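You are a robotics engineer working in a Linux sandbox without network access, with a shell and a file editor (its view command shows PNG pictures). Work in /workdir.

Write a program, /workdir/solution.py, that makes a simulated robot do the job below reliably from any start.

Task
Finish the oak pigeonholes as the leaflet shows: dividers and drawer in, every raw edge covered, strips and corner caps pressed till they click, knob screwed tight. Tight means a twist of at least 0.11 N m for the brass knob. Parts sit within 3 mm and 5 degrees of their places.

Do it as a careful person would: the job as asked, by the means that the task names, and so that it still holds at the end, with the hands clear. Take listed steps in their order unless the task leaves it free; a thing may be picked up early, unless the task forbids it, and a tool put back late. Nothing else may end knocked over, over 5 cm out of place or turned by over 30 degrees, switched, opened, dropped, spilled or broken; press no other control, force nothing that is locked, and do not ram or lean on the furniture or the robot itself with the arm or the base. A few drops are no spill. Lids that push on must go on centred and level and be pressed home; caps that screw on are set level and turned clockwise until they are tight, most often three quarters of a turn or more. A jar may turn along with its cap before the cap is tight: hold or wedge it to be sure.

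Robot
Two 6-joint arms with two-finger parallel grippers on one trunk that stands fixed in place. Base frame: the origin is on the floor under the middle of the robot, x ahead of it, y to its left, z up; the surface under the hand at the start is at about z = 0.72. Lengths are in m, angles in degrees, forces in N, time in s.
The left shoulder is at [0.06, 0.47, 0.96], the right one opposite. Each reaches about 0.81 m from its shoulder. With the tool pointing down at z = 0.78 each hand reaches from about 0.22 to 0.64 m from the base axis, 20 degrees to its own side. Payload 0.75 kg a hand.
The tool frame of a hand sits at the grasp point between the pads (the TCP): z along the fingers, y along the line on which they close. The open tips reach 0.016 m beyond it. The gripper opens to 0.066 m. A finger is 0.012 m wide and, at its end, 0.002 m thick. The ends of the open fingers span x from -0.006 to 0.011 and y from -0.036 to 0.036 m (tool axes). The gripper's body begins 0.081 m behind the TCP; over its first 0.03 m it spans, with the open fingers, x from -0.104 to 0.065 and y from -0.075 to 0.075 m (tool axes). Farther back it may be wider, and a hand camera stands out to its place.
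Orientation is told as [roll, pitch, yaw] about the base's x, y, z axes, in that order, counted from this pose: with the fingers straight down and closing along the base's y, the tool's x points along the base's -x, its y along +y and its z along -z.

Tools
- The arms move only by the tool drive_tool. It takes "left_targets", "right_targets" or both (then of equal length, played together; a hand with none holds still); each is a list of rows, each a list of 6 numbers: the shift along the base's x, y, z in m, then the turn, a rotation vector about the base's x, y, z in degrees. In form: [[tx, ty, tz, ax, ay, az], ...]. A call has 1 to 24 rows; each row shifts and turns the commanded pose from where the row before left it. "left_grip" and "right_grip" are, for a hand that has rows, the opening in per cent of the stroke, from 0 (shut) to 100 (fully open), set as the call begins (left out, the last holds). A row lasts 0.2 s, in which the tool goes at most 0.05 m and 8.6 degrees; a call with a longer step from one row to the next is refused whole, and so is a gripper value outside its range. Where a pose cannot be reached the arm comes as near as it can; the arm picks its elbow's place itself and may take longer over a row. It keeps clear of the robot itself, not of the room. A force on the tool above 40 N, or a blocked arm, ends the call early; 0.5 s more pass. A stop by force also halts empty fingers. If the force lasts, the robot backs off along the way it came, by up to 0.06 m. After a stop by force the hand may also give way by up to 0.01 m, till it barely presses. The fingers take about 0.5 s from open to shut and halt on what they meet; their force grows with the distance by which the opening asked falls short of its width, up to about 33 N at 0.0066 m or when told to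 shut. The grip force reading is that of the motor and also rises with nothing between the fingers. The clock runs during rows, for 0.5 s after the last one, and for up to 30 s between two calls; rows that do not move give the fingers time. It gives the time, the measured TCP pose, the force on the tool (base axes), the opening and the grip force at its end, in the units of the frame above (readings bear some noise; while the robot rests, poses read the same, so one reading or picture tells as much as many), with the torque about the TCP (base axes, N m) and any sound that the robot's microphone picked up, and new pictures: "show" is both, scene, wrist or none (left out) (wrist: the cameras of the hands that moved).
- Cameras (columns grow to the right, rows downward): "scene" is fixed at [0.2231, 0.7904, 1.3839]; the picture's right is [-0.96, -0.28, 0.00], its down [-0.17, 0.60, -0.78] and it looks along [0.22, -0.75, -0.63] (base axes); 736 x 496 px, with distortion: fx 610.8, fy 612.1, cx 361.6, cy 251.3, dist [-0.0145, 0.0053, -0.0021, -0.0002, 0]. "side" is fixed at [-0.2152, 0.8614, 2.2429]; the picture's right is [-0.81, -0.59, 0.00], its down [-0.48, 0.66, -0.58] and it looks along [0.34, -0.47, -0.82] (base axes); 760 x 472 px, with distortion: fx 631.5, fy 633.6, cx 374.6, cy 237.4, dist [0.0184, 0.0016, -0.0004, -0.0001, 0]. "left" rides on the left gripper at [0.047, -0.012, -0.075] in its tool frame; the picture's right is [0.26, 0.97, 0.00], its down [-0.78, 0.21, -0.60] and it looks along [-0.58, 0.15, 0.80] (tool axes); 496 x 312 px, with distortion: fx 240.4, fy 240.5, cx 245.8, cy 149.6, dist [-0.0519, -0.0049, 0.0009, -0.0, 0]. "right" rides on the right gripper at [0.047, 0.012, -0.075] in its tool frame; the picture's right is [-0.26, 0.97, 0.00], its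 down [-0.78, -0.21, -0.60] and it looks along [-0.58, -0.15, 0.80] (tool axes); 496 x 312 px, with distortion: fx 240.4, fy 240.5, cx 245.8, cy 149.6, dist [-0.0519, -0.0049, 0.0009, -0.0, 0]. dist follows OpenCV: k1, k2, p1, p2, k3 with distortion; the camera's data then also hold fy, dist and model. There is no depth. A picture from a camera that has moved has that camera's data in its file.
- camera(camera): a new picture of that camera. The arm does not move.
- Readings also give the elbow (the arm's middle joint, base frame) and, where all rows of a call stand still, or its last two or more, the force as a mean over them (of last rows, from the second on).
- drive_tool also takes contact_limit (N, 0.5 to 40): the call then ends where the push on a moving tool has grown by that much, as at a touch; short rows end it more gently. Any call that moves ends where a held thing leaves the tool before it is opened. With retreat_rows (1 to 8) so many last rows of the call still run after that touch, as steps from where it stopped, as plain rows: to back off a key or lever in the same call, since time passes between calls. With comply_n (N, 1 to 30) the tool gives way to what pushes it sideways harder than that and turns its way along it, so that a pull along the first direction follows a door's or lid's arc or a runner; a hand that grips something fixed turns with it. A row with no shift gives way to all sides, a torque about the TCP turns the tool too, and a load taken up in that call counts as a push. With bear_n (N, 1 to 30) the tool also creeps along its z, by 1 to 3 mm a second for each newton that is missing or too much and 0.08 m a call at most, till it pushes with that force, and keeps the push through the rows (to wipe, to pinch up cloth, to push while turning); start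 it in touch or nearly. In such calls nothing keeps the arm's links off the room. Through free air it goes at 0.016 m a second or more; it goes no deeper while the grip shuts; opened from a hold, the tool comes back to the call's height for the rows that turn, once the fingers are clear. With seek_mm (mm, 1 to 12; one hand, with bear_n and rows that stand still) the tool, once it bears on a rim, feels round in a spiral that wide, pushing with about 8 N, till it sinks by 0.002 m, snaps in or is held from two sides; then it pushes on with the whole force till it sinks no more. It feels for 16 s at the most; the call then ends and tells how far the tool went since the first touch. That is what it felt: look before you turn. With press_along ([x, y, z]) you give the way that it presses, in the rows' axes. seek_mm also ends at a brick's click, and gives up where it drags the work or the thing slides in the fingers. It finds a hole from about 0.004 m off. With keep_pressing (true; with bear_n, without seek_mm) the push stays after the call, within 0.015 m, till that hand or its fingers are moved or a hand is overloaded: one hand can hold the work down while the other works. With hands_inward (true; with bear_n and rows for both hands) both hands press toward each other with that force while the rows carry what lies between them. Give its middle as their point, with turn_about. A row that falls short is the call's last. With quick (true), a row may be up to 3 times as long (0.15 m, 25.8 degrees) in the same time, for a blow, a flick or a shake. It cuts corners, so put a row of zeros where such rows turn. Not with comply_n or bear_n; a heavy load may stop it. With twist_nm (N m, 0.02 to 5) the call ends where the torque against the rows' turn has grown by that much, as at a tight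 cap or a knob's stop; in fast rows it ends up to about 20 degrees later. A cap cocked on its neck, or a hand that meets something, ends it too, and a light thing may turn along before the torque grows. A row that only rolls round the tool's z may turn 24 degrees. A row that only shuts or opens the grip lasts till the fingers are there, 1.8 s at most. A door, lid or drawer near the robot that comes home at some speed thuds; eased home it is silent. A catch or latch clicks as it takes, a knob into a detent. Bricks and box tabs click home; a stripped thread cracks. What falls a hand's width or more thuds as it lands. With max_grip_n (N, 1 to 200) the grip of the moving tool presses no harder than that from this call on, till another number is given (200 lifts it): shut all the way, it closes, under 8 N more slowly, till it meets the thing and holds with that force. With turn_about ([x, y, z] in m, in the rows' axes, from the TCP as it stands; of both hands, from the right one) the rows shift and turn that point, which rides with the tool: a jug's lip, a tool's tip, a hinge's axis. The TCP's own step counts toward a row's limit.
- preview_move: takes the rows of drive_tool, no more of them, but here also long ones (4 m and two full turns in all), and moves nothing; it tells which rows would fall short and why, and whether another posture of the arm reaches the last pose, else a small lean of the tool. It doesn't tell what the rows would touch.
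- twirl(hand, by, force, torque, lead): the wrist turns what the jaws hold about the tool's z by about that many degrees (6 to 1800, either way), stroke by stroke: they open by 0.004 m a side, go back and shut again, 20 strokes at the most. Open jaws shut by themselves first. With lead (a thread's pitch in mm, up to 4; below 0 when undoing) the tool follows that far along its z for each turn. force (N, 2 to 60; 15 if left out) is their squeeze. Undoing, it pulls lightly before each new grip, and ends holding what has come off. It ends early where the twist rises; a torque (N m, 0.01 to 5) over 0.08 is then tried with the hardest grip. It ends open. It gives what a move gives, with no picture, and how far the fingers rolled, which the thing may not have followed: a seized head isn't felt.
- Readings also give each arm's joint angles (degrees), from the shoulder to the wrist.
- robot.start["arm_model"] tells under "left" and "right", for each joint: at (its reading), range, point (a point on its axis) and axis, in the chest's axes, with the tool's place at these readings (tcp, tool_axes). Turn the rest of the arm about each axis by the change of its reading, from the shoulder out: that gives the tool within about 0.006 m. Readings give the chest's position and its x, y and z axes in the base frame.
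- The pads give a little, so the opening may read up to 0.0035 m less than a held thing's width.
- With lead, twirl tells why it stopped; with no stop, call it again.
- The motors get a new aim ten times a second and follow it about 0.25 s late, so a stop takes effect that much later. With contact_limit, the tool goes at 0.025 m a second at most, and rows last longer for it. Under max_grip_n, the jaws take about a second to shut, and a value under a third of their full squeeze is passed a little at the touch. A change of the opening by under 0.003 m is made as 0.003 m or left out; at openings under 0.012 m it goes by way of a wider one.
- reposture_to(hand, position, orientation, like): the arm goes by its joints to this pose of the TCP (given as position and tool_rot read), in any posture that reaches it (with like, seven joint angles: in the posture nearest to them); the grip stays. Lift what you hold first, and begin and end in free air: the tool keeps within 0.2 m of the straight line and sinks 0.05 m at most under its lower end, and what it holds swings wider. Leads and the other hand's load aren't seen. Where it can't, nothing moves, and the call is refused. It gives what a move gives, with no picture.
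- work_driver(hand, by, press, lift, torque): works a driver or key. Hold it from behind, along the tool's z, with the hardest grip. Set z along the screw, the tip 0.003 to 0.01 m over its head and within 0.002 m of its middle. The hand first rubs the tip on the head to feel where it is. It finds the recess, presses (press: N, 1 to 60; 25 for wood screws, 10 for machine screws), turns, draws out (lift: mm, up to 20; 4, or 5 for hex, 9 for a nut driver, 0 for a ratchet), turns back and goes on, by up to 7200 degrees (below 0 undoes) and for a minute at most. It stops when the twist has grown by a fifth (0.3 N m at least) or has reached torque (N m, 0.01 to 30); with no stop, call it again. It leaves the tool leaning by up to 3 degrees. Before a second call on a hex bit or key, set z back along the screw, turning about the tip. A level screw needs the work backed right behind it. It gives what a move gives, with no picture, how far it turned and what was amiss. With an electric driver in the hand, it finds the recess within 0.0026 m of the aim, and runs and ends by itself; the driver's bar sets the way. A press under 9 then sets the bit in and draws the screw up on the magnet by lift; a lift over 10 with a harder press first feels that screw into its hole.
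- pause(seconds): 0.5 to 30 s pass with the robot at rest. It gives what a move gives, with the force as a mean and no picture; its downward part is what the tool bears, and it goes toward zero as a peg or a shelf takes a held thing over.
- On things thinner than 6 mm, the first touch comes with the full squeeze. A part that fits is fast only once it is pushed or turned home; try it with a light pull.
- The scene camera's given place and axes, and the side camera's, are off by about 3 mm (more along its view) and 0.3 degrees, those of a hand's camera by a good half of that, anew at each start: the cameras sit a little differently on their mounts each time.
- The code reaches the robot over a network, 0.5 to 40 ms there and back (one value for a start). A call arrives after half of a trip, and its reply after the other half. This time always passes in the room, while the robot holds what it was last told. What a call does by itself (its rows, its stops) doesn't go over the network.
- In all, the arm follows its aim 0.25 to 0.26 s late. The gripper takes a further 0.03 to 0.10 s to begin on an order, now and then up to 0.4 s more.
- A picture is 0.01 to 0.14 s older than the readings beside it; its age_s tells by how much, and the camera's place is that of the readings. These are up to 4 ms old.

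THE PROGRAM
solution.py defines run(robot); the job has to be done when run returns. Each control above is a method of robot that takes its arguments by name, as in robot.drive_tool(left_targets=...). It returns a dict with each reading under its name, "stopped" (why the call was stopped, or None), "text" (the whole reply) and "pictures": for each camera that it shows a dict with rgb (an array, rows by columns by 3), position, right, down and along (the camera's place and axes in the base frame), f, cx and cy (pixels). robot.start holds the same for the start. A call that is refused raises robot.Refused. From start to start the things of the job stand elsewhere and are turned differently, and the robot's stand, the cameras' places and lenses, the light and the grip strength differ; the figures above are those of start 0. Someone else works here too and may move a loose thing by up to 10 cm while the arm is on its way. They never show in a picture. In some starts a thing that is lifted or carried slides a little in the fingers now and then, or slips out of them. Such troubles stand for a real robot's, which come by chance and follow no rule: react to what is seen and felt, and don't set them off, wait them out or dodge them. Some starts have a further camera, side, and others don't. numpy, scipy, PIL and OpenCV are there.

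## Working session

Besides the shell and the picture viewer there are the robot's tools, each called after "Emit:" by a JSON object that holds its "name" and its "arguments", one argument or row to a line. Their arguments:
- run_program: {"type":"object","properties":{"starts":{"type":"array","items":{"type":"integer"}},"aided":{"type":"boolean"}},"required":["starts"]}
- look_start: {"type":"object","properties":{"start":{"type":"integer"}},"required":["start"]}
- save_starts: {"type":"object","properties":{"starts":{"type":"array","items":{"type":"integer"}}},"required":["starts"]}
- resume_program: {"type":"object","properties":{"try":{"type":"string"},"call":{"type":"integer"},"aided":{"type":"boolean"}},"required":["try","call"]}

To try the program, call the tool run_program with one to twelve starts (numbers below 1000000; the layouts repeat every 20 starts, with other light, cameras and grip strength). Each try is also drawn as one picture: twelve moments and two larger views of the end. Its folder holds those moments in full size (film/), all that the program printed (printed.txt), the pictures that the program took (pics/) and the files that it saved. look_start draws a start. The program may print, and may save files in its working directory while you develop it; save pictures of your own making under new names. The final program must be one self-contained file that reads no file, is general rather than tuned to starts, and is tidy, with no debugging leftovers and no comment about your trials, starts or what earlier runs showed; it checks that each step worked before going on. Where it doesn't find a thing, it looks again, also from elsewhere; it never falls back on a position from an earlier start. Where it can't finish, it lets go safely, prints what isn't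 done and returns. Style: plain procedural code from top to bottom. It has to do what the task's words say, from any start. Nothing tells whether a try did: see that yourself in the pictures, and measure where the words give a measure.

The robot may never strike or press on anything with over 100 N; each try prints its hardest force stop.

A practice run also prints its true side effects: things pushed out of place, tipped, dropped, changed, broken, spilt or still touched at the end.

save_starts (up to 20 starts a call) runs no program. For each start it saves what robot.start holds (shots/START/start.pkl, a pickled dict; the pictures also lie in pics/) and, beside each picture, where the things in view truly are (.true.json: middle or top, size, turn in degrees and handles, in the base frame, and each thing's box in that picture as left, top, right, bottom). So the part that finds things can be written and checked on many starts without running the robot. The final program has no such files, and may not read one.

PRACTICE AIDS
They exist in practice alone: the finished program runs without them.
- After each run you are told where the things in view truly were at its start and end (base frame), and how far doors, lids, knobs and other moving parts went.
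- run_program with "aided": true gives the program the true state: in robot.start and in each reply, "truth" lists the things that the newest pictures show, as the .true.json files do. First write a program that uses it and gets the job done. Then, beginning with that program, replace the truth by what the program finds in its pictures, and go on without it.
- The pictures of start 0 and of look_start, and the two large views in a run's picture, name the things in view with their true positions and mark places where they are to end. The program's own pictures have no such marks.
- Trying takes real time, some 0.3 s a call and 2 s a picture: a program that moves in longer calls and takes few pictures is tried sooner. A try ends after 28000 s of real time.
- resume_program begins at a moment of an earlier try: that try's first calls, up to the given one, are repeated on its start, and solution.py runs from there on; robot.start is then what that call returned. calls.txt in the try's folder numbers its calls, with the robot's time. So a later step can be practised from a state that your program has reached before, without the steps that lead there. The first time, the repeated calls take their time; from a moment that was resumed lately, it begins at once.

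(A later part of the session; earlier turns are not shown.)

```bash
cd /workdir; cat src/d_kin.py src/e_track.py src/f_move.py src/g_plan.py
```

```text
# ---------------------------------------------------------------- the arms' joints

JOINTS = [0, 1, 3, 4, 5, 6]
SOFTNESS = np.array([1.0, 0.28, 0.27, 1.8, 1.05, 5.3])
SAG = np.array([0.0, 0.15, 0.12, 0.35, 0.35, 0.35])
FRICTION = np.array([0.28, 0.0, 0.38, 0.11, 0.12, 0.25])
LOAD_FRICTION = np.array([0.0, 0.62, 0.0, 0.0, 0.0, 0.0])
DOWN = np.diag([-1.0, 1.0, -1.0, 1.0])


def arm_geometry(start, hand):
    model = start["arm_model"][hand]
    chest = np.array(start["chest position"])
    tool = np.eye(4)
    tool[:3, :3] = Rotation.from_matrix(np.array(model["tool_axes"]).T).as_matrix()
    tool[:3, 3] = (model["tcp"] + chest) * 1000
    axes = np.array(model["axis"])[JOINTS]
    return {"at": np.array(model["at"])[JOINTS], "range": np.array(model["range"])[JOINTS], "tool": tool,
            "points": (np.array(model["point"])[JOINTS] + chest) * 1000,
            "axes": axes / np.linalg.norm(axes, axis=1, keepdims=True)}


def forward(geometry, joints):
    """The tool's pose, its motion (mm, degrees; base axes) per degree of each joint, and the joints' places."""
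    turns = Rotation.from_rotvec(geometry["axes"] * np.radians(joints - geometry["at"])[:, None]).as_matrix()
    T, axes, points = np.eye(4), [], []
    for turn, axis, point in zip(turns, geometry["axes"], geometry["points"]):
        axes.append(T[:3, :3] @ axis)
        points.append(apply(T, point))
        link = np.eye(4)
        link[:3, :3], link[:3, 3] = turn, point - turn @ point
        T = T @ link
    T, axes, points = T @ geometry["tool"], np.array(axes), np.array(points)
    return T, np.r_[np.radians(np.cross(axes, T[:3, 3] - points)).T, axes.T], points


def gap(target, T):
    """The shift and turn, in the parent's axes, from the pose T to the target."""
    turn = Rotation.from_matrix(target[:3, :3] @ T[:3, :3].T).as_rotvec()
    return np.r_[target[:3, 3] - T[:3, 3], np.degrees(turn)]


def inverse(geometry, target, joints):
    """Joint angles for a pose, and by how much they miss it."""
    joints = np.array(joints, float)
    for _ in range(60):
        T, J, _ = forward(geometry, joints)
        miss = gap(target, T)
        if np.abs(miss).max() < 1e-3:
            break
        step = np.linalg.solve(J.T @ J + 1e-4 * np.eye(6), J.T @ miss)
        joints += step / max(1.0, np.abs(step).max() / 12)
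        joints[2] = max(joints[2], 14.0)
    return joints, np.abs(miss).max()


def read_tool(reply, hand):
    return pose(*np.array(reply[hand + "_position"]) * 1000, *reply[hand + "_tool_rot"][::-1]) @ DOWN


def droop(geometry, joints):
    """By how many degrees the arm's own weight holds each joint behind its aim."""
    T, J, points = forward(geometry, joints)
    torque = np.zeros(6)
    for carriers, mass, centre in ((2, 0.8, (points[1] + points[2]) / 2), (4, 0.7, (points[2] + points[4]) / 2),
                                   (6, 1.0, apply(T, (-20, 10, -120)))):
        lever = np.cross(centre - points[:carriers], (0, 0, 9.81e-3 * mass))
        torque[:carriers] += np.sum(lever * J[3:, :carriers].T, 1)
    return SAG * torque


def aim_for(geometry, joints, slack, load=0.0):
    """The command under which the joints come to these angles, moving in the directions of the slack."""
    sag = droop(geometry, joints)
    return forward(geometry, joints + sag + (FRICTION + LOAD_FRICTION * np.abs(sag)) * slack + load)[0]


# ---------------------------------------------------------------- where the hands really are

BASE, OFFSETS, MOUNT, LOCAL = (slice(i, i + 6) for i in range(0, 24, 6))
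LOCAL_SPREAD = spread(0.6, 0.6, 0.6, 0.14, 0.14, 0.14)
FINGER_HULLS = [np.array([(-1.5, 0, 16), (8.3, 0, 16), (8.3, 2, 16), (-1.5, 2, 16), (-28, 7, -60), (-28, 30, -60),
                          (22, 6, -50), (22, 30, -50)], float),
                np.array([(x, y, z) for x, z in ((20, -44), (31, -52), (31, -66), (0, -66)) for y in (7, 30)], float)]
FINGER_LINES = np.array([[(-2.64, 0.22, 12), (-19.39, 4.78, -35)], [(9.03, 3.45, 12), (18.52, 23.6, -35)]])
TIP, TIP_EDGE = np.array([3.4, 0.0, 15.8]), np.array([8.5, 0.0, 15.8])


def new_arm(start, hand):
    """An arm's readings, and the errors that lie between them and its true pose in the kit's frame."""
    geometry, tool = arm_geometry(start, hand), read_tool(start, hand)
    joints = inverse(geometry, tool, np.array(start[hand + "_joint angles"])[JOINTS])[0]
    cov = spread(6, 6, 6, 0.4, 0.4, 0.4, 0.5, 0.7, 0.9, 2, 2, 1.5, 1.2, 1.2, 1.8, 0.2, 0.2, 0.2, 0, 0, 0, 0, 0, 0)
    cov[LOCAL, LOCAL] = LOCAL_SPREAD
    return {"hand": hand, "geometry": geometry, "joints": joints, "width": start[hand + "_grip_width"] * 1000,
            "base": pose(), "offsets": np.zeros(6), "local": np.zeros(6), "cov": cov,
            "mount": inv(tool) @ read_picture(start["pictures"][hand])["stated"],
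            "aim": forward(geometry, joints + droop(geometry, joints))[0], "slack": np.zeros(6),
            "target": None, "force": np.zeros(3), "held": None, "grasp": pose(), "grasped": pose(), "play": None}


def tool_pose(arm):
    return arm["base"] @ forward(arm["geometry"], arm["joints"] + arm["offsets"])[0] @ from_step(arm["local"])


def joints_for(arm, target, near):
    """The joint readings at which the tool truly has this pose, and by how much they miss it."""
    wanted = inv(arm["base"]) @ target @ inv(from_step(arm["local"]))
    joints, miss = inverse(arm["geometry"], wanted, near + arm["offsets"])
    return joints - arm["offsets"], miss


def take_readings(cell, reply):
    """Follows both arms to their new readings; what was learnt for one spot fades as a hand leaves it."""
    cell["reply"] = reply
    cell["heard"] += str(reply.get("heard") or "")
    for hand, arm in cell["arms"].items():
        tool = read_tool(reply, hand)
        moved = gap(tool, forward(arm["geometry"], arm["joints"])[0])
        kept = np.exp(-np.linalg.norm(moved[:3]) / 250 - np.linalg.norm(moved[3:]) / 60 - 0.01)
        arm["joints"] = inverse(arm["geometry"], tool, np.array(reply[hand + "_joint angles"])[JOINTS])[0]
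        arm["width"] = reply[hand + "_grip_width"] * 1000
        arm["local"] *= kept
        arm["cov"][LOCAL] *= kept
        arm["cov"][:, LOCAL] *= kept
        arm["cov"][LOCAL, LOCAL] += (1 - kept ** 2) * LOCAL_SPREAD
        if arm["held"]:
            place_body(cell, arm["held"], tool_pose(arm) @ arm["grasp"])


def place_body(cell, name, T):
    cell["bodies"][name] = (cell["bodies"][name][0], T)


def camera_errors(arm):
    """How each of the arm's errors moves its camera, as a step in the camera's frame."""
    T, J, _ = forward(arm["geometry"], arm["joints"] + arm["offsets"])
    from_tool = step_map(inv(arm["mount"]))
    in_tool = np.r_[T[:3, :3].T @ J[:3], T[:3, :3].T @ J[3:]]
    return np.c_[step_map(inv(tool_pose(arm) @ arm["mount"])), from_tool @ in_tool, np.eye(6), from_tool]


def correct_arm(arm, H, step, info):
    """Spreads a measured step over the arm's errors (a Kalman update)."""
    cov, prior = arm["cov"], H @ arm["cov"] @ H.T
    info = np.linalg.solve(np.eye(6) + info @ spread(0.15, 0.15, 0.15, 0.05, 0.05, 0.05), info)
    change = cov @ H.T @ np.linalg.solve(prior, step)
    cov -= cov @ H.T @ np.linalg.solve(np.eye(6) + info @ prior, info) @ H @ cov
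    arm["cov"] = (cov + cov.T) / 2
    arm["base"] = from_step(change[BASE]) @ arm["base"]
    arm["offsets"] += change[OFFSETS]
    arm["mount"] = arm["mount"] @ from_step(change[MOUNT])
    arm["local"] += change[LOCAL]


def finger_points(arm, points, side):
    """Points of one finger in the camera's frame."""
    return apply(inv(arm["mount"]), (points + (0, arm["width"] / 2, 0)) * (1, side, 1))


def hand_view(arm, picture):
    """A hand camera's picture with its own fingers masked."""
    view = read_picture(picture)
    fingers = np.zeros(view["robot"].shape, np.uint8)
    for side in (-1, 1):
        for hull in FINGER_HULLS:
            mixes = np.linspace(hull[:, None], hull[None], 5).reshape(-1, 3)
            pixels = project(view, finger_points(arm, mixes, side))
            cv2.fillConvexPoly(fingers, cv2.convexHull(np.round(pixels).astype(np.int32)), 1)
    view["robot"] = np.maximum(view["robot"], cv2.dilate(fingers, np.ones((3, 3), np.uint8)))
    return view


def calibrate_mount(arm, picture):
    """Finds how the camera sits on the hand from the outline of the fingers."""
    view = read_picture(picture)
    view["robot"][:] = 0
    for reach, tries in ((14, 60), (4, 0)):
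        points, normals = [], []
        for side in (-1, 1):
            middle = project(view, finger_points(arm, FINGER_LINES.mean((0, 1)), side))
            for ends in FINGER_LINES:
                line = finger_points(arm, np.linspace(*ends, 30), side)
                pixels = project(view, line)
                normal = np.gradient(pixels, axis=0)[:, ::-1] * (1, -1)
                normal *= np.sign(normal[15] @ (pixels[15] - middle)) / np.hypot(*normal.T)[:, None]
                points.append(line)
                normals.append(normal)
        points = np.concatenate(points)
        edges = {"point": points, "pixel": project(view, points), "normal": np.concatenate(normals),
                 "before": np.full(len(points), ROBOT), "after": np.full(len(points), TABLE)}
        offsets, scores, _ = edge_candidates(view, edges, reach, 3)
        step, info = solve_edges(-edge_jacobian(view, edges, pose()), offsets, scores, np.zeros(6),
                                 arm["cov"][MOUNT, MOUNT], tries)
        arm["mount"] = arm["mount"] @ from_step(step)
    correct_arm(arm, np.eye(24)[MOUNT], np.zeros(6), info / 4)


def locate_hand(cell, arm, view, wanted):
    """Corrects the arm's pose from a picture of things whose poses are known; tells whether they fitted."""
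    H = camera_errors(arm)
    camera = tool_pose(arm) @ arm["mount"]
    step, info, fitted, shown = match(view, cell["bodies"], camera, wanted, camera, H @ arm["cov"] @ H.T, "camera")
    good = fitted > max(30, 0.45 * shown)
    if good:
        correct_arm(arm, H, step, info)
    NOTE("hand", arm["hand"], step, fitted, shown, "" if good else "BAD")
    return good


def locate_held(cell, arm, view):
    """Corrects where the held part sits in the fingers; tells whether it has slid."""
    tool, name = tool_pose(arm), arm["held"]
    place_body(cell, name, tool @ arm["grasped"])
    scene = view, cell["bodies"], tool @ arm["mount"], [name], tool @ pose(*TIP)
    step, _, fitted, shown = match(*scene, arm["play"], "bodies")
    fall = np.r_[tool[2, :3] * (4, 0, 4), 0, 0, 0]
    far_step, _, far_fitted, far_shown = match(*scene, np.outer(fall, fall) + spread(0.8, 0.3, 0.8, 1, 4, 1), "bodies")
    slid = far_fitted > max(1.06 * fitted + 5, 0.5 * far_shown)
    NOTE("held", step, fitted, shown, "| far", far_step, far_fitted, far_shown, "SLID" if slid else "")
    if slid or fitted > 0.35 * shown:
        arm["grasp"] = pose(*TIP) @ from_step(far_step if slid else step) @ pose(*-TIP) @ arm["grasped"]
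    if slid:
        arm["grasped"] = arm["grasp"]
    place_body(cell, name, tool @ arm["grasp"])
    return slid


# ---------------------------------------------------------------- moving

JOINT_STRIDE = 13.0


def shifted(T, step):
    """The pose after a shift and a turn about its own origin, both in the parent's axes."""
    out = from_step(np.asarray(step, float))
    out[:3, :3] = out[:3, :3] @ T[:3, :3]
    out[:3, 3] += T[:3, 3]
    return out


def between(start, end, stride, turn):
    """Poses along the straight way, at most a stride (mm) and a turn (degrees) apart."""
    way = gap(end, start)
    count = max(1, int(np.ceil(max(np.linalg.norm(way[:3]) / stride, np.linalg.norm(way[3:]) / turn))))
    return [shifted(start, way * (i + 1) / count) for i in range(count)]


def send(cell, arm, aims, **options):
    """Commands these poses (base frame) row by row; gives the reply."""
    rows, last = [], arm["aim"]
    for aim in aims:
        for T in between(last, aim, 49, 8.5):
            rows.append((gap(T, last) * (1e-3, 1e-3, 1e-3, 1, 1, 1)).tolist())
            last = T
    if "grip" in options:
        options[arm["hand"] + "_grip"] = float(np.clip(options.pop("grip") / 0.66, 0, 100))
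    for first in range(0, len(rows), 24):
        reply = cell["robot"].drive_tool(**{arm["hand"] + "_targets": rows[first:first + 24]}, **options)
        take_readings(cell, reply)
        if reply["stopped"]:
            break
    arm["aim"] = last
    if reply["stopped"] or "out of reach" in reply["text"]:
        arm["slack"] = np.zeros(6)
        rest_aim(arm, 1.0)
    if reply["stopped"] and "twist_nm" not in options:
        raise Trouble(f"the {arm['hand']} hand was stopped: {reply['stopped']}")
    return reply


def rest_aim(arm, trust):
    """Draws the remembered aim toward the one that explains where the free arm has come to rest."""
    arm["aim"] = shifted(arm["aim"], trust * gap(aim_for(arm["geometry"], arm["joints"], arm["slack"]), arm["aim"]))


def joint_path(arm, targets, stride, turn, start=None):
    """Joint readings along straight lines through the targets, and the number of each one's target."""
    T = tool_pose(arm) if start is None else start
    path, legs = [joints_for(arm, T, arm["joints"])[0]], [0]
    low, high = arm["geometry"]["range"].T
    for leg, target in enumerate(targets):
        steps = between(T, target, stride, turn)
        for i, T in enumerate(steps):
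            joints, miss = joints_for(arm, T, path[-1])
            straight = joints[2] < 22 or joints[4] < 11
            if miss > 0.1 or straight or np.any(joints < low + 2) or np.any(joints > high - 2):
                raise Trouble(f"the {arm['hand']} arm can't reach {np.round(target[:3, 3])}")
            count = int(np.abs(joints - path[-1]).max() / JOINT_STRIDE) + 2
            path.extend(np.linspace(path[-1], joints, count)[1:])
            legs.extend(np.linspace(legs[-1], leg + (i + 1) / len(steps), count)[1:])
    return path, legs


def follow(cell, arm, path, forces, point, **options):
    """Leads the joints along a path in spite of droop and friction, while a point of the tool pushes with forces."""
    aims, last = [], path[0]
    for joints, force in zip(path[1:], forces[1:]):
        T, J, _ = forward(arm["geometry"], joints)
        force = force @ arm["base"][:3, :3]
        load = SOFTNESS * (np.degrees(force @ J[:3]) + np.cross(T[:3, :3] @ point, force) @ J[3:]) / 1000
        turning = np.abs(joints + load - last) > 0.06
        arm["slack"] = np.where(turning, np.sign(joints + load - last), arm["slack"])
        last = np.where(turning, joints + load, last)
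        aims.append(aim_for(arm["geometry"], joints, arm["slack"], load))
    return send(cell, arm, aims + aims[-1:], **options)


def move(cell, arm, *targets, stride=35.0, turn=7.0, **options):
    """Takes the tool through free air by these true poses of the kit's frame."""
    path, _ = joint_path(arm, targets, stride, turn)
    reply = follow(cell, arm, path, np.zeros((len(path), 3)), TIP, **options)
    rest_aim(arm, 0.6)
    arm["target"], arm["force"] = None, np.zeros(3)
    NOTE("move", arm["hand"], gap(tool_pose(arm), targets[-1]))
    return reply


def bear(cell, arm, *steps, point=TIP, stride=2.5, turn=1.0, **options):
    """Works in touch with things: each step is a pose to go toward and a force (N) to push with there."""
    targets, forces = zip(*steps)
    path, legs = joint_path(arm, targets, stride, turn, arm["target"])
    forces = np.array([arm["force"], *forces], float)
    forces = np.array([np.interp(legs, np.arange(len(forces)), column) for column in forces.T]).T
    arm["target"], arm["force"] = targets[-1], forces[-1]
    return follow(cell, arm, path, forces, point, **options)


def set_grip(cell, arm, width, **options):
    return send(cell, arm, [arm["aim"]], grip=width, **options)


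def picture_from(cell, arm):
    reply = send(cell, arm, [arm["aim"]], show="wrist")
    return hand_view(arm, reply["pictures"][arm["hand"]])


def tool_at(point, yaw, lean=0.0):
    """The tool's pose with its fingertips at this point; a positive lean points them along the yaw's direction."""
    return pose(*point, yaw, -lean) @ DOWN @ pose(*-TIP)


# ---------------------------------------------------------------- planning how a part is carried

WRIST = np.array([0.0, 0.0, -200.0])
EASY_REACH, FULL_REACH = 555.0, 590.0
PALM = np.array([(x, s * y, z) for x, y, z in ((-20, 75, -81), (20, 75, -81), (-104, 25, -81), (62, 28, -68))
                 for s in (-1, 1)], float)
STAND = pose(-152, 0, 84, 90)
OPEN_TO_TAKE, OPEN_TO_LEAVE = 14.0, 9.0


def raised(T, height):
    return pose(z=height) @ T


def to_shoulder(arm, T):
    """The way from the wrist to the shoulder when the tool has this pose."""
    return apply(arm["base"], arm["geometry"]["points"][1]) - apply(T, WRIST)


def reaches(arm, T):
    joints, miss = joints_for(arm, T, np.array([40.0, 20.0, 80.0, 0.0, 70.0, 40.0]))
    joints[5] = (joints[5] + 180) % 360 - 180
    low, high = arm["geometry"]["range"].T
    return miss < 0.1 and joints[4] > 15 and np.all((joints > low + 15) & (joints < high - 15))


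def hand_is_clear(bodies, T, width):
    """Whether the hand keeps off all bodies at this pose and opening."""
    hulls = [(hull + (0, min(width, 66) / 2, 0)) * (1, side, 1) for hull in FINGER_HULLS for side in (-1, 1)] + [PALM]
    points = np.concatenate([np.linspace(a, b, 20) for hull in hulls for i, a in enumerate(hull) for b in hull[:i]])
    margin = np.clip(0.5 + 0.15 * (TIP[2] - points[:, 2]), 0.5, 4.0)
    for shape, place in bodies.values():
        local = apply(inv(place) @ T, points)
        for lo, hi in shape["solids"]:
            if np.any(np.linalg.norm(local - np.clip(local, lo, hi), axis=1) < margin):
                return False
    return True


def entry_pose(part, plan, x, y, z, dip=0.0, roll=0.0):
    """The part's pose with the leading corner of its foot this far from the corner of the hole's mouth.

    x and y count toward that corner; dip and roll are shares of the part's full tilt.
    """
    (sx, sy), (length, width, depth) = plan["lead"], part["foot"]
    corner = pose(yaw=plan["yaw"]) @ pose(sx * length / 2, sy * width / 2, -depth)
    pitch = dip * np.degrees(part["dip"] / part["size"][0])
    tilt = pose(sx * x, sy * y, z, 0, sx * pitch, -sy * roll * part["roll"])
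    return raised(plan["seat"], part["travel"]) @ corner @ tilt @ inv(corner)


def plan_fits(cell, part, start, plan):
    """Whether the arm reaches all poses of a plan and the hand keeps clear in them."""
    arm, to_tool, width = cell["arms"][plan["hand"]], inv(plan["grasp"]), part["size"][1]
    others = {name: body for name, body in cell["bodies"].items() if name != part["name"]}
    take, tilted = start @ to_tool, entry_pose(part, plan, 0, 0, part["entry"][0][2], 1, 1) @ to_tool
    leave = entry_pose(part, plan, 0, 0, -part["loose"]) @ to_tool
    poses = [take, raised(take, 50), leave, raised(leave, part["loose"] + 10), raised(tilted, 25)]
    return (all(np.linalg.norm(to_shoulder(arm, T)) < FULL_REACH and reaches(arm, T) for T in poses)
            and hand_is_clear({**others, "part": (part["shape"], start)}, take, width + OPEN_TO_TAKE)
            and hand_is_clear(others, leave, width + OPEN_TO_LEAVE)
            and (part["kind"] not in CLICKING or hand_is_clear(others, raised(tilted, 1.5), width)))


def best_grip(cell, part, start, goal):
    """The easiest way for one hand to take a part from one pose to another, or None."""
    length, plans = part["size"][0], []
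    bulk = length * part["size"][1] * part["foot"][2]
    alongs = np.multiply(part["alongs"], length)
    for depth, yaw, lean, along in product(part["depths"], part["yaws"], range(0, 45, 5), alongs):
        to_tool = pose(yaw=yaw) @ tool_at((along, 0, 6 * np.sin(np.radians(lean)) - depth), 0, lean)
        effort = (lean / 30) ** 2 + (along / length / 0.18) ** 2 + (bulk * along / 1.5e6) ** 2
        effort += (part["depths"][0] - depth) / 12
        for (hand, arm), turn in product(cell["arms"].items(), part["turns"]):
            seat = goal @ pose(yaw=turn)
            tools = start @ to_tool, raised(seat, part["travel"]) @ to_tool
            ways = [to_shoulder(arm, T) for T in tools]
            if max(map(np.linalg.norm, ways)) < FULL_REACH:
                strain = sum((max(np.linalg.norm(way) - EASY_REACH, 0) / 20) ** 2 for way in ways)
                twist = sum(np.arctan2(way @ T[:3, 1], way @ T[:3, 0]) ** 2 for way, T in zip(ways, tools)) / 5
                lead = np.where(ways[1] @ (seat @ pose(yaw=yaw))[:3, :2] > 0, 1, -1)
                plans.append({"cost": effort + strain + twist, "hand": hand, "grasp": inv(to_tool), "depth": depth,
                              "yaw": yaw, "seat": seat, "lead": lead, "place": goal, "final": goal is part["home"]})
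                plans[-1]["dev"] = (hand, depth, yaw, lean, round(along), turn, [round(np.linalg.norm(w)) for w in ways])  # DEV
    plans.sort(key=lambda plan: plan["cost"])
    return next((plan for plan in plans if plan_fits(cell, part, start, plan)), None)


def resting_places(cell, part):
    """Where one hand can leave a part for the other: free-standing, or loose in a like part's empty place."""
    if part["kind"] == "divider":
        return [STAND]
    return [other["home"] for name, other in cell["parts"].items()
            if name not in cell["fitted"] and other is not part and other["size"] == part["size"]]


def plan_carry(cell, part):
    """The next leg of a part's way home."""
    start = cell["bodies"][part["name"]][1]
    plans = [best_grip(cell, part, start, part["home"])]
    if not plans[0] or plans[0]["cost"] > 3.5:
        for place in resting_places(cell, part):
            first, second = best_grip(cell, part, start, place), best_grip(cell, part, place, part["home"])
            if first and second:
                plans.append({**first, "cost": first["cost"] + second["cost"] + 3})
    plans = [plan for plan in plans if plan]
    if not plans:
        raise Trouble(f"no hand can take the {part['name']} to its place")
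    return min(plans, key=lambda plan: plan["cost"])
```

```bash
cd /workdir; for s in 20 21 22 23 24 25; do echo == $s; grep -h -E "TRIAL|PLAN far strip|FAILED" runs/020_start$s/log.txt | cut -c1-200; done
```

```text
== 20
76 PLAN far strip ('right', 6.4, 0, 40, -64, 0, [291, 566])
106 TRIAL 0 variant 0 True 5.54 [-0.44 -0.94 -0.42 -0.12  0.41 -0.11] 
135 TRIAL 1 variant 1 True 6.21 [-0.08 -0.42 -0.27 -0.26  0.03  0.07] 
159 TRIAL 2 variant 0 False 5.66 [-0.76 -0.34  0.28 -0.09  0.03  0.3 ] 
170 TRIAL 3 variant 1 False 0.15 [-0.02  1.32  5.26  0.07 -0.27  0.04] 
182 TRIAL 4 variant 0 True 4.7 [-1.06 -0.49  0.95 -0.04  0.16  0.07] 
205 TRIAL 5 variant 1 False 0.9 [-0.9   2.87  5.05 -0.07  0.02  0.59] 
217 TRIAL 6 variant 0 False 4.55 [-1.36  0.06  1.24 -0.38  0.1   0.3 ] 
229 TRIAL 7 variant 1 False 5.08 [-1.66 -0.64  0.48 -0.44  0.2   0.03] 
== 21
74 PLAN far strip ('right', 6.4, 0, 30, -105, 0, [278, 560])
104 TRIAL 0 variant 0 True 5.4 [-0.44 -0.91  0.44 -0.08  0.07 -0.2 ] 
132 TRIAL 1 variant 1 False 6.03 [-0.69 -1.01 -0.68 -0.02  0.31 -0.14] 
144 TRIAL 2 variant 0 True 5.89 [-0.63 -1.71  0.04  0.05 -0.03 -0.53] 
168 TRIAL 3 variant 1 False 5.81 [-0.2   0.49 -0.42  0.03  0.29  0.36] 
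180 TRIAL 4 variant 0 False 6.15 [-0.86 -0.47 -0.74 -0.19  0.28  0.07] 
192 TRIAL 5 variant 1 False 5.86 [ 0.16 -0.59 -0.82 -0.14  0.45 -0.09] 
203 TRIAL 6 variant 0 False 0.86 [ 0.44  0.61  4.95 -0.39 -0.09 -0.2 ] 
215 TRIAL 7 variant 1 True 5.68 [ 0.26 -1.03 -0.27  0.06  0.28 -0.2 ] 
== 22
74 PLAN far strip ('right', 6.4, 0, 40, -64, 0, [292, 565])
96 TRIAL 0 variant 1 False 0.14 [-0.33  2.11  5.25 -0.08 -0.29  0.08] 
107 TRIAL 1 variant 0 False 1.47 [-0.53  1.88  4.34 -0.02  0.09  0.39] 
118 TRIAL 2 variant 1 False 1.57 [-0.43  1.04  4.18 -0.06 -0.12  0.09] 
129 TRIAL 3 variant 0 False 1.82 [-0.4   0.64  4.12  0.02 -0.03  0.08] 
140 TRIAL 4 variant 1 False 1.16 [-0.29  1.22  4.5  -0.07 -0.16  0.2 ] 
152 TRIAL 5 variant 0 False 6.21 [-1.2   0.05 -0.43 -0.07  0.11  0.4 ] 
163 TRIAL 6 variant 1 False 1.48 [-1.23  1.75  4.5   0.1  -0.01  0.11] 
174 TRIAL 7 variant 0 False 1.78 [-0.    1.19  4.13  0.31  0.04  0.32] 
== 23
74 PLAN far strip ('right', 6.4, 0, 25, -105, 0, [284, 560])
96 TRIAL 0 variant 1 False 5.5 [ 0.29 -1.03  0.45 -0.2   0.02 -0.27] 
108 TRIAL 1 variant 0 True 5.08 [-0.03 -1.11  0.7  -0.12  0.1  -0.48] 
132 TRIAL 2 variant 1 True 6.14 [-0.88 -1.15 -0.46  0.13  0.15 -0.32] 
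155 TRIAL 3 variant 0 True 5.65 [-1.33 -1.08  0.1   0.13  0.12 -0.09] 
178 TRIAL 4 variant 1 True 6.04 [-0.07 -0.58 -0.12  0.12  0.04 -0.11] 
201 TRIAL 5 variant 0 False 4.95 [-0.71 -0.81  0.74  0.32 -0.14 -0.16] 
213 TRIAL 6 variant 1 False 5.31 [-0.66 -1.22  0.57  0.08 -0.06 -0.09] 
225 TRIAL 7 variant 0 True 5.35 [-0.89 -1.53 -0.13 -0.26  0.36 -0.54] 
== 24
77 PLAN far strip ('right', 6.4, 0, 40, -32, 0, [304, 570])
100 TRIAL 0 variant 0 True 5.46 [-0.74 -0.48  0.01  0.01  0.25  0.09] 
124 TRIAL 1 variant 1 True 5.44 [-0.25 -0.04  0.49 -0.52  0.03  0.14] 
147 TRIAL 2 variant 0 False 0.76 [ 0.17  2.22  4.72 -0.3  -0.24  0.16] 
158 TRIAL 3 variant 1 False 1.12 [ 0.31  1.86  4.56 -0.22 -0.15  0.21] 
169 TRIAL 4 variant 0 False 1.43 [ 0.11  3.27  4.4  -0.1  -0.08  0.15] 
180 TRIAL 5 variant 1 False 1.39 [ 0.19  1.83  4.57 -0.26 -0.02  0.24] 
191 TRIAL 6 variant 0 False 1.14 [-0.41  0.93  4.45 -0.07 -0.19  0.09] 
202 TRIAL 7 variant 1 False 6.3 [-1.23 -0.87 -0.34 -0.25  0.02 -0.34] 
== 25
75 PLAN far strip ('right', 6.4, 0, 25, -105, 0, [283, 558])
98 TRIAL 0 variant 0 False 4.72 [-0.8  -0.77  1.13  0.09 -0.07 -0.09] 
110 TRIAL 1 variant 1 True 4.78 [-1.21 -1.38  0.96  0.11 -0.12 -0.25] 
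133 TRIAL 2 variant 0 True 5.62 [-0.18 -1.4   0.22 -0.02  0.07 -0.22] 
157 TRIAL 3 variant 1 True 3.77 [-0.69 -0.84  1.93  0.19 -0.14 -0.27] 
172 TRIAL 4 variant 0 False 3.31 [-0.73 -0.52  2.63 -0.52  0.03 -0.03] 
187 TRIAL 5 variant 1 False 2.94 [-0.47 -0.85  2.82 -0.26 -0.11 -0.15] 
202 TRIAL 6 variant 0 False 3.31 [-0.71 -0.55  2.15 -0.27  0.25 -0.02] 
217 TRIAL 7 variant 1 False 3.21 [-0.75 -0.7   2.53 -0.02  0.12 -0.17] 
```

```bash
cd /workdir; cat dev/lg.sh; W=170 dev/lg.sh 020_start22 84 152 'guide|level|TRIAL|held|entered'
```

```text
#!/bin/bash
# lg.sh RUN from to [grep -E pattern]
awk -v a=$2 -v b=$3 '$1+0>=a && $1+0<=b' /workdir/runs/$1*/log.txt | grep -E "${4:-.}" | tr -s ' ' | sed 's/\[ /[/g; s/ \]/]/g' | cut -c1-${W:-170}
87 held [0.5 0. 0.36 0.25 -0.09 -0.01] 52 62 | far [0.56 -0.11 0.63 -0.75 -2.75 -1.01] 59 63 
89 held [0.32 0.09 0.24 -0.1 -0.7 -0.12] 44 63 | far [0.8 -0.3 0.89 -0.52 -2.33 -0.94] 62 65 SLID
91 guide [-2.5 -1.5 -2. 1. 1.] [1.48 3.88 3.04 -20.27 -2.3 -0.73] [-1.8, -1.1, 4.8]
92 guide [2.5 1.2 -3. 1. 1.] [-1.84 9.08 2.22 -20.18 -2.25 0.07] [7.7, 7.3, -2.7]
93 guide [2. 1. -3.5 0. 1.] [-1.5 8.98 -1.12 -19.93 -0.22 0.12] [-6.7, -3.4, 6.0]
94 guide [1.2 1. -5. 0. 0.4] [-1.25 5.65 -1.07 -8.04 -0.03 0.32] [-8.1, -5.0, 7.4]
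95 guide [0.5 0.3 -5.4 0. 0.] [-0.21 2.21 -1. -0.09 -0.1 0.19] [-9.7, -5.1, 7.6]
95 level far strip 0.79 of 5.4
96 guide [0. 0. -6.] [-0.33 2.11 -0.75 -0.08 -0.29 0.08] [-1.1, -0.5, 11.7]
96 TRIAL 0 variant 1 False 0.14 [-0.33 2.11 5.25 -0.08 -0.29 0.08] 
97 guide [0. 0. -5.4] [-0.34 2.07 -0.86 -0.07 -0.28 -0.03] [3.7, 2.3, 7.3]
98 guide [0. 0. 15.] [-0.97 2.12 14.32 -0.07 -0.16 0.2] [1.7, 0.6, -2.8]
100 held [0.27 -0.31 0.23 0.02 -1.53 -0.37] 62 64 | far [0.13 -0.25 0.19 -0.17 -2.12 -0.58] 61 62 
102 guide [-2.5 -1.5 -2. 1. 1.] [1.72 4.82 5.25 -19.93 -3.69 -0.47] [-5.8, -3.6, 1.7]
103 guide [2.5 1.2 -3. 1. 1.] [-1.77 8.15 4.84 -20.13 -3.91 -0.25] [7.2, 5.8, -2.8]
104 guide [2. 1. -3.5 0. 1.] [-1.74 7.81 -1.32 -19.59 -0.16 0.42] [-7.9, -4.3, 8.4]
105 guide [1.2 1. -5. 0. 0.4] [-1.18 4.88 -1.29 -8.27 0.01 0.39] [-6.4, -3.8, 6.0]
106 guide [0.5 0.3 -5.4 0. 0.] [-0.46 1.96 -1.53 -0.19 -0.01 0.36] [-9.0, -5.5, 5.1]
106 level far strip 1.51 of 5.4
107 guide [0. 0. -6.] [-0.53 1.88 -1.66 -0.02 0.09 0.39] [-5.5, -2.8, 9.8]
107 TRIAL 1 variant 0 False 1.47 [-0.53 1.88 4.34 -0.02 0.09 0.39] 
108 guide [0. 0. -5.4] [-0.52 1.74 -1.76 0.15 0.09 0.31] [-3.6, -2.1, 4.6]
109 guide [0. 0. 15.] [0.26 0.16 16.67 0.18 0.19 0.41] [2.3, 2.0, -3.1]
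111 held [0.25 -0.42 0.21 0.9 -2.24 0.01] 66 66 | far [-0.17 -0.18 -0.18 0.03 -3.84 -0.23] 65 67 
113 guide [-2.5 -1.5 -2. 1. 1.] [1.65 4.52 2.93 -19.97 -2.46 -0.32] [-1.1, -0.1, 4.0]
114 guide [2.5 1.2 -3. 1. 1.] [-1.67 6.14 1.92 -20.23 -2.22 -0.12] [6.5, 8.0, -0.3]
115 guide [2. 1. -3.5 0. 1.] [-1.87 7.21 -1.53 -19.78 0.03 0.06] [-5.0, -3.4, 6.0]
116 guide [1.2 1. -5. 0. 0.4] [-1.33 3.89 -1.63 -8.08 0.16 0.26] [-5.7, -4.2, 6.1]
117 guide [0.5 0.3 -5.4 0. 0.] [-0.42 1.2 -1.95 -0.07 -0.02 0.2] [-1.9, -1.0, 6.4]
117 level far strip 1.9 of 5.4
118 guide [0. 0. -6.] [-0.43 1.04 -1.82 -0.06 -0.12 0.09] [1.0, -1.0, 10.6]
118 TRIAL 2 variant 1 False 1.57 [-0.43 1.04 4.18 -0.06 -0.12 0.09] 
119 guide [0. 0. -5.4] [-0.32 0.92 -1.82 0.02 -0.12 0.05] [-2.5, -1.5, 6.7]
120 guide [0. 0. 15.] [-0.07 0.28 15.36 0.04 -0. 0.22] [2.2, 2.0, -3.4]
122 held [0.18 -0.5 0.17 1.1 -2.53 0.05] 60 62 | far [-0.29 -0.22 -0.31 0.11 -4.28 -0.19] 65 66 
124 guide [-2.5 -1.5 -2. 1. 1.] [0.86 4.3 4.8 -20.25 -3.6 -0.42] [-1.5, -1.7, 3.7]
125 guide [2.5 1.2 -3. 1. 1.] [-1.91 6.79 5.38 -20. -3.9 -0.41] [8.2, 6.1, -1.5]
126 guide [2. 1. -3.5 0. 1.] [-1.64 6.88 -1.69 -19.89 -0.19 0.07] [-6.5, -4.0, 8.3]
127 guide [1.2 1. -5. 0. 0.4] [-1.43 3.94 -2.12 -8.1 0.16 0.1] [-8.0, -5.2, 6.9]
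128 guide [0.5 0.3 -5.4 0. 0.] [-0.19 0.71 -2. 0.01 0.06 0.19] [-9.3, -5.9, 7.7]
128 level far strip 1.86 of 5.4
129 guide [0. 0. -6.] [-0.4 0.64 -1.88 0.02 -0.03 0.08] [0.0, 0.3, 11.2]
129 TRIAL 3 variant 0 False 1.82 [-0.4 0.64 4.12 0.02 -0.03 0.08] 
130 guide [0. 0. -5.4] [-0.19 0.49 -1.84 0.11 -0.13 0.04] [-8.7, -5.0, 5.7]
131 guide [0. 0. 15.] [-0.57 0.33 15.08 0.12 0.09 0.2] [0.7, 1.3, -3.8]
133 held [0.03 -0.52 0.05 1.05 -2.96 0.02] 62 63 | far [-0.39 -0.26 -0.46 0.18 -4.49 -0.17] 64 66 
135 guide [-2.5 -1.5 -2. 1. 1.] [2.66 4.57 2.6 -20.15 -2.52 -0.19] [1.1, 0.4, 3.9]
136 guide [2.5 1.2 -3. 1. 1.] [-1.55 7.69 1.96 -20.43 -2.3 0.2] [8.5, 6.9, -2.4]
137 guide [2. 1. -3.5 0. 1.] [-1.51 7.14 -1.62 -19.62 -0.25 0.21] [-6.6, -3.6, 7.5]
138 guide [1.2 1. -5. 0. 0.4] [-1.2 4.22 -1.55 -8.11 -0.16 0.21] [-7.7, -3.3, 7.3]
139 guide [0.5 0.3 -5.4 0. 0.] [-0.22 1.24 -1.5 -0.24 -0.16 0.18] [-9.0, -4.3, 7.4]
139 level far strip 1.16 of 5.4
140 guide [0. 0. -6.] [-0.29 1.22 -1.5 -0.07 -0.16 0.2] [-2.9, -1.3, 10.7]
140 TRIAL 4 variant 1 False 1.16 [-0.29 1.22 4.5 -0.07 -0.16 0.2] 
141 guide [0. 0. -5.4] [-0.06 1.12 -1.62 0.19 -0.06 0.19] [-9.5, -4.6, 4.8]
142 guide [0. 0. 15.] [-0.33 0.6 14.42 0.29 0.06 0.31] [0.8, -0.9, -2.5]
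144 held [0.05 -0.57 0.06 1.43 -2.66 0.24] 60 62 | far [-0.6 -0.15 -0.73 0.1 -5.04 -0.09] 66 67 
146 guide [-2.5 -1.5 -2. 1. 1.] [1.34 2.95 4.89 -20.14 -3.76 -0.61] [-5.5, -2.5, 2.8]
147 guide [2.5 1.2 -3. 1. 1.] [-2.02 4.93 4.59 -20.59 -3.79 -0.24] [9.3, 7.8, -3.6]
148 guide [2. 1. -3.5 0. 1.] [-1.84 4.72 -1.93 -20.11 -0.3 0.32] [-3.0, -2.5, 4.6]
149 guide [1.2 1. -5. 0. 0.4] [-1.83 1.14 -2.83 -8.17 -0.11 0.16] [-2.3, -1.8, 3.2]
150 guide [0.5 0.3 -5.4 0. 0.] [-1.55 -0.42 -6.45 -0.27 0.14 0.31] [-8.4, -4.9, 2.4]
150 level far strip 6.15 of 5.4
151 held [-0.37 -0.48 -0.28 2.47 -1.1 1.24] 39 41 | far [-0.87 -0.11 -1.27 0.29 -6.21 0.18] 49 49 SLID
151 entered far strip -5.79 of 5.4
152 guide [0. 0. -6.] [-1.2 0.05 -6.43 -0.07 0.11 0.4] [-1.1, -2.8, 7.1]
152 TRIAL 5 variant 0 False 6.21 [-1.2 0.05 -0.43 -0.07 0.11 0.4] 
```

```bash
cd /workdir; W=170 dev/lg.sh 020_start23 84 135 'guide|level|TRIAL|held|entered'; echo; W=170 dev/lg.sh 020_start25 160 220 'guide|level|TRIAL|held|entered'
```

```text
86 held [0.03 -0.21 0.05 -0.02 0.08 -0.24] 58 58 | far [0.01 -0.23 0.17 0. 0.07 -0.25] 58 58 
88 held [0.09 -0.21 0.02 -0.06 0.37 -0.12] 58 58 | far [-0.17 -0.15 -0.06 -0.23 -0.8 -0.46] 59 61 
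90 guide [-2.5 -1.5 -2. 1. 1.] [0.5 3.66 0.69 -20.04 -2.28 -0.42] [-0.7, 0.7, 4.3]
91 guide [2.5 1.2 -3. 1. 1.] [-0.46 4.25 1.13 -20.79 -2.22 -0.44] [13.5, 11.8, -5.7]
92 guide [2. 1. -3.5 0. 1.] [-0.9 4.67 -1.81 -20.49 -0.26 -0.12] [0.0, 1.8, 1.9]
93 guide [1.2 1. -5. 0. 0.4] [-0.26 2.07 -3.27 -8.47 -0.06 0.06] [-3.3, -0.6, 2.7]
94 guide [0.5 0.3 -5.4 0. 0.] [-0.08 -0.31 -5.44 -0.18 0.03 0.03] [-7.0, -1.9, 3.6]
94 level far strip 5.37 of 5.4
95 held [-0.04 -0.12 -0.06 0.43 -0.24 0.45] 34 37 | far [-0.19 -0. -0.4 0.06 -1.64 0.14] 38 38 
95 entered far strip 3.16 of 5.4
96 guide [0. 0. -6.] [0.29 -1.03 -5.55 -0.2 0.02 -0.27] [-3.9, -2.0, 6.3]
96 TRIAL 0 variant 1 False 5.5 [0.29 -1.03 0.45 -0.2 0.02 -0.27] 
97 guide [0. 0. -5.4] [0.9 -1.04 -5.14 -0.11 -0.08 -0.23] [3.3, 1.3, 4.8]
98 guide [0. 0. 15.] [0.5 1.63 13.79 0.05 0.22 0.39] [0.8, 0.6, -2.5]
100 held [-0.05 -0.14 -0.09 -0.04 -1.53 0.33] 55 55 | far [-0.03 -0.1 -0.26 -0.08 -1.55 0.34] 55 55 
102 guide [-2.5 -1.5 -2. 1. 1.] [0.94 4.39 4.44 -20.02 -3.69 -0.37] [0.4, 1.1, 4.0]
103 guide [2.5 1.2 -3. 1. 1.] [-0.69 5.56 6.25 -20.82 -4.43 -0.29] [14.1, 11.1, -4.9]
104 guide [2. 1. -3.5 0. 1.] [-0.43 5.23 -1.45 -20.34 -0.24 0.01] [-1.2, -0.5, 3.8]
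105 guide [1.2 1. -5. 0. 0.4] [-0.39 1.7 -2. -8.41 -0.37 -0.23] [-2.6, -0.6, 3.3]
106 guide [0.5 0.3 -5.4 0. 0.] [-0.29 0. -4.83 -0.49 -0.18 -0.11] [-5.9, -2.6, 4.2]
106 level far strip 4.45 of 5.4
107 held [-0.09 -0.18 -0.12 0.75 -0.76 0.77] 38 46 | far [-0.31 -0. -0.7 0.07 -3.57 0.17] 38 39 
107 entered far strip 4.88 of 5.4
108 guide [0. 0. -6.] [-0.03 -1.11 -5.3 -0.12 0.1 -0.48] [-5.9, -2.0, 6.0]
108 TRIAL 1 variant 0 True 5.08 [-0.03 -1.11 0.7 -0.12 0.1 -0.48] 
109 guide [0. 0. -5.4] [0.02 -0.54 -4.55 -0.03 -0.11 -0.14] [-8.1, -3.5, -0.2]
122 held [-1.31 -0.2 -0.31 0.04 0.13 -0.03] 46 53 | far [-1.12 0.01 -1.27 0.1 0.25 -0.03] 47 54 
124 held [-1.3 -0.2 -0.27 0.08 0.21 -0.05] 53 53 | far [-1.13 -0. -1.11 0.15 0.33 -0.04] 53 53 
126 guide [-2.5 -1.5 -2. 1. 1.] [0.3 3.82 1.73 -19.74 -2.47 -0.61] [-0.8, -0.2, 3.3]
127 guide [2.5 1.2 -3. 1. 1.] [-0.57 4.52 2.33 -20.55 -2.64 -0.62] [13.7, 11.8, -5.2]
128 guide [2. 1. -3.5 0. 1.] [-0.46 4.2 -2.5 -20.51 -0.18 -0.3] [1.5, 2.9, 2.1]
129 guide [1.2 1. -5. 0. 0.4] [-0.28 1.95 -3.19 -8.22 -0.06 -0.01] [-3.2, -0.5, 3.5]
130 guide [0.5 0.3 -5.4 0. 0.] [-0.04 0.27 -5.46 0.07 0.14 0.07] [-6.9, -3.4, 2.9]
130 level far strip 5.16 of 5.4
131 held [-0.14 -0.37 -0.19 0.46 -0.27 0.51] 36 36 | far [-0.61 -0.02 -1.31 0.06 -1.89 0.14] 37 38 
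131 entered far strip 4.85 of 5.4
132 guide [0. 0. -6.] [-0.88 -1.15 -6.46 0.13 0.15 -0.32] [-4.1, -3.1, 6.1]
132 TRIAL 2 variant 1 True 6.14 [-0.88 -1.15 -0.46 0.13 0.15 -0.32] 
133 guide [0. 0. -5.4] [-0.58 -0.85 -6.04 0.21 0.15 -0.17] [-6.4, -4.3, 0.7]

161 held [-0.59 -0.36 -0.26 0.56 0.15 0.89] 44 49 | far [-0.8 -0.09 -1.29 0.21 -1.28 0.54] 53 53 SLID
163 guide [-2.5 -1.5 -2. 1. 1.] [0.84 5.05 5.74 -20.03 -3.83 -0.43] [-3.2, -1.9, 5.0]
164 guide [2.5 1.2 -3. 1. 1.] [-1.47 6.05 6.59 -20.56 -3.98 -0.28] [10.2, 8.8, -3.0]
165 guide [2. 1. -3.5 0. 1.] [-0.86 4.46 -1.38 -20.5 -0.14 -0.17] [-2.4, -0.8, 3.3]
166 guide [1.2 1. -5. 0. 0.4] [-0.96 1.69 -2. -8.62 -0.14 -0.16] [-3.7, -0.5, 3.8]
167 guide [0.5 0.3 -5.4 0. 0.] [-0.75 0.02 -3.37 -0.13 -0.01 0.03] [-7.2, -4.3, 4.5]
167 level far strip 3.35 of 5.4
168 guide [-0.37 0. -5.9] [-0.38 -0.77 -3.59 -0.04 0.1 -0.13] [-5.3, -4.6, 4.1]
169 guide [-1.19 0.09 -5.9] [-0.38 -0.77 -3.59 -0.04 0.1 -0.13] [-5.6, -5.1, 5.4]
170 guide [0. 1.04 -5.9] [-0.65 -0.74 -3.1 -0.41 -0.01 -0.19] [8.6, 5.9, 0.1]
171 held [0.03 0.09 0.05 0.34 -0.13 0.22] 32 35 | far [0.15 0.02 0.36 -0.06 -1.86 -0.18] 36 36 
171 entered far strip 2.79 of 5.4
172 guide [0. 0. -6.] [-0.73 -0.52 -3.37 -0.52 0.03 -0.03] [-7.1, -3.2, 7.2]
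172 TRIAL 4 variant 0 False 3.31 [-0.73 -0.52 2.63 -0.52 0.03 -0.03] 
173 guide [0. 0. -5.4] [-0.66 -0.43 -3.47 -0.34 0.14 -0.04] [-6.6, -3.4, 1.3]
174 guide [0. 0. 15.] [-0.9 -0.11 14.05 0.02 0.17 0.03] [-0.1, 0.2, -2.8]
176 held [-0.12 0.08 0.02 -0.08 -1.13 0.07] 52 54 | far [-0.2 0.02 0.3 -0.12 -1.21 0.07] 52 54 
178 guide [-2.5 -1.5 -2. 1. 1.] [1.14 3.93 2.98 -20.13 -2.32 -0.55] [0.2, -0.8, 4.9]
179 guide [2.5 1.2 -3. 1. 1.] [-1.21 5.08 4.19 -20.61 -2.76 -0.54] [11.3, 9.2, -3.6]
180 guide [2. 1. -3.5 0. 1.] [-0.94 5.25 -0.91 -20.65 -0.48 -0.02] [-3.5, -0.3, 4.4]
181 guide [1.2 1. -5. 0. 0.4] [-0.74 1.66 -2.2 -8.35 -0.26 -0.21] [-4.7, -1.5, 4.8]
182 guide [0.5 0.3 -5.4 0. 0.] [-0.95 -0.26 -2.78 -0.16 -0.27 -0.22] [-8.6, -4.3, 5.0]
182 level far strip 2.19 of 5.4
183 guide [-0.44 0.15 -5.9] [-0.78 -0.37 -2.98 -0.07 -0.17 -0.28] [-7.0, -4.7, 5.0]
184 guide [-1.39 -0.03 -5.9] [-0.41 -1.07 -3.28 -0.08 -0.06 -0.28] [-9.3, -5.5, 4.1]
185 guide [-0.09 1.13 -5.9] [-0.41 -0.96 -2.98 -0.26 -0.07 -0.26] [9.2, 4.2, -0.1]
186 held [0.03 0.08 0.04 0.47 -0.19 0.36] 36 44 | far [0.13 0.02 0.35 0.01 -2.05 -0.03] 40 40 
186 entered far strip 2.95 of 5.4
187 guide [0. 0. -6.] [-0.47 -0.85 -3.18 -0.26 -0.11 -0.15] [-6.4, -3.6, 7.4]
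187 TRIAL 5 variant 1 False 2.94 [-0.47 -0.85 2.82 -0.26 -0.11 -0.15] 
188 guide [0. 0. -5.4] [-0.06 -0.56 -2.78 -0.25 -0.22 -0.05] [-3.0, -1.0, 2.2]
189 guide [0. 0. 15.] [-1.57 0.55 13.88 -0.09 0.21 0.03] [0.8, 1.2, -3.0]
191 held [0.23 0.07 0.1 0.11 -0.42 0.28] 40 58 | far [-0.26 0.12 0.21 -0.28 -2.11 -0.11] 44 56 
193 guide [-2.5 -1.5 -2. 1. 1.] [-0.14 3.19 6.39 -20.08 -3.89 -0.99] [0.1, -1.9, 8.1]
194 guide [2.5 1.2 -3. 1. 1.] [-1.46 4.77 6.22 -20.53 -3.95 -0.68] [9.5, 8.7, -3.2]
195 guide [2. 1. -3.5 0. 1.] [-1.02 4.47 -1.37 -20.67 -0.14 -0.14] [-2.7, -0.8, 4.9]
196 guide [1.2 1. -5. 0. 0.4] [-1.18 0.97 -1.34 -8.45 -0.23 -0.52] [-3.5, -0.7, 4.3]
197 guide [0.5 0.3 -5.4 0. 0.] [-0.86 -0.56 -3.55 -0.49 -0.01 -0.32] [-6.3, -3.0, 4.0]
197 level far strip 3.52 of 5.4
198 guide [-0.43 0.34 -5.9] [-0.56 -1.3 -4.23 0.04 0.32 -0.38] [-9.0, -6.0, 4.4]
199 guide [-1.33 0.51 -5.9] [-0.46 -1.3 -4.24 0.04 0.32 -0.38] [-6.8, -4.1, 3.8]
200 guide [-0.14 1.5 -5.9] [-0.7 -1.35 -3.56 -0.41 0.1 -0.48] [9.5, 5.6, 0.7]
201 held [0.03 0.1 0.04 0.42 -0.35 0.25] 36 44 | far [0.19 0.01 0.45 0.09 -1.04 0.19] 34 36 
201 entered far strip 2.98 of 5.4
202 guide [0. 0. -6.] [-0.71 -0.55 -3.85 -0.27 0.25 -0.02] [-8.3, -4.6, 6.7]
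202 TRIAL 6 variant 0 False 3.31 [-0.71 -0.55 2.15 -0.27 0.25 -0.02] 
203 guide [0. 0. -5.4] [-0.71 -0.45 -3.75 -0.27 0.25 -0.02] [-8.4, -4.2, 1.7]
204 guide [0. 0. 15.] [-2.29 -1.02 14.26 -0. 0.18 -0.1] [0.4, -0.2, -3.7]
206 held [0.16 0.05 0.08 0.19 -0.54 0.3] 46 58 | far [-0.29 0.04 0.42 -0.15 -1.89 -0.05] 49 56 
208 guide [-2.5 -1.5 -2. 1. 1.] [-0.11 4.22 2.39 -19.95 -1.97 -0.53] [-4.2, -3.6, 4.3]
209 guide [2.5 1.2 -3. 1. 1.] [-1.15 5.15 3.91 -20.42 -2.53 -0.44] [9.5, 9.3, -1.3]
210 guide [2. 1. -3.5 0. 1.] [-0.79 4.87 -1.14 -20.21 -0.05 -0.08] [-2.1, -0.5, 2.1]
211 guide [1.2 1. -5. 0. 0.4] [-0.75 1.64 -1.2 -8.71 -0.27 -0.3] [-4.4, -1.4, 4.1]
212 guide [0.5 0.3 -5.4 0. 0.] [-0.95 -0.37 -3.17 -0.29 -0.1 -0.32] [-5.5, -3.5, 3.9]
212 level far strip 2.94 of 5.4
213 guide [-0.46 0.22 -5.9] [-0.89 -0.29 -3.45 -0.11 0. -0.24] [-5.4, -3.7, 3.8]
214 guide [-1.48 -0.03 -5.9] [-0.42 -0.71 -3.75 -0.11 0.11 -0.14] [-10.7, -6.6, 3.8]
215 guide [-0.16 0.95 -5.9] [-0.88 -0.57 -3.26 -0.48 -0.01 -0.2] [7.5, 5.9, -1.1]
216 held [0.04 0.1 0.06 0.53 -0.05 0.41] 39 42 | far [0.17 0.02 0.43 -0.05 -2.43 -0.15] 38 38 
216 entered far strip 2.91 of 5.4
217 guide [0. 0. -6.] [-0.75 -0.7 -3.47 -0.02 0.12 -0.17] [-8.7, -4.2, 8.4]
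217 TRIAL 7 variant 1 False 3.21 [-0.75 -0.7 2.53 -0.02 0.12 -0.17] 
218 guide [0. 0. -5.4] [-0.75 -0.51 -3.26 -0.02 0.12 -0.07] [-8.5, -4.4, 0.8]
219 guide [0. 0. 15.] [-2.04 -0.46 14.04 -0.13 0.44 -0.11] [0.4, 0.9, -3.0]
```

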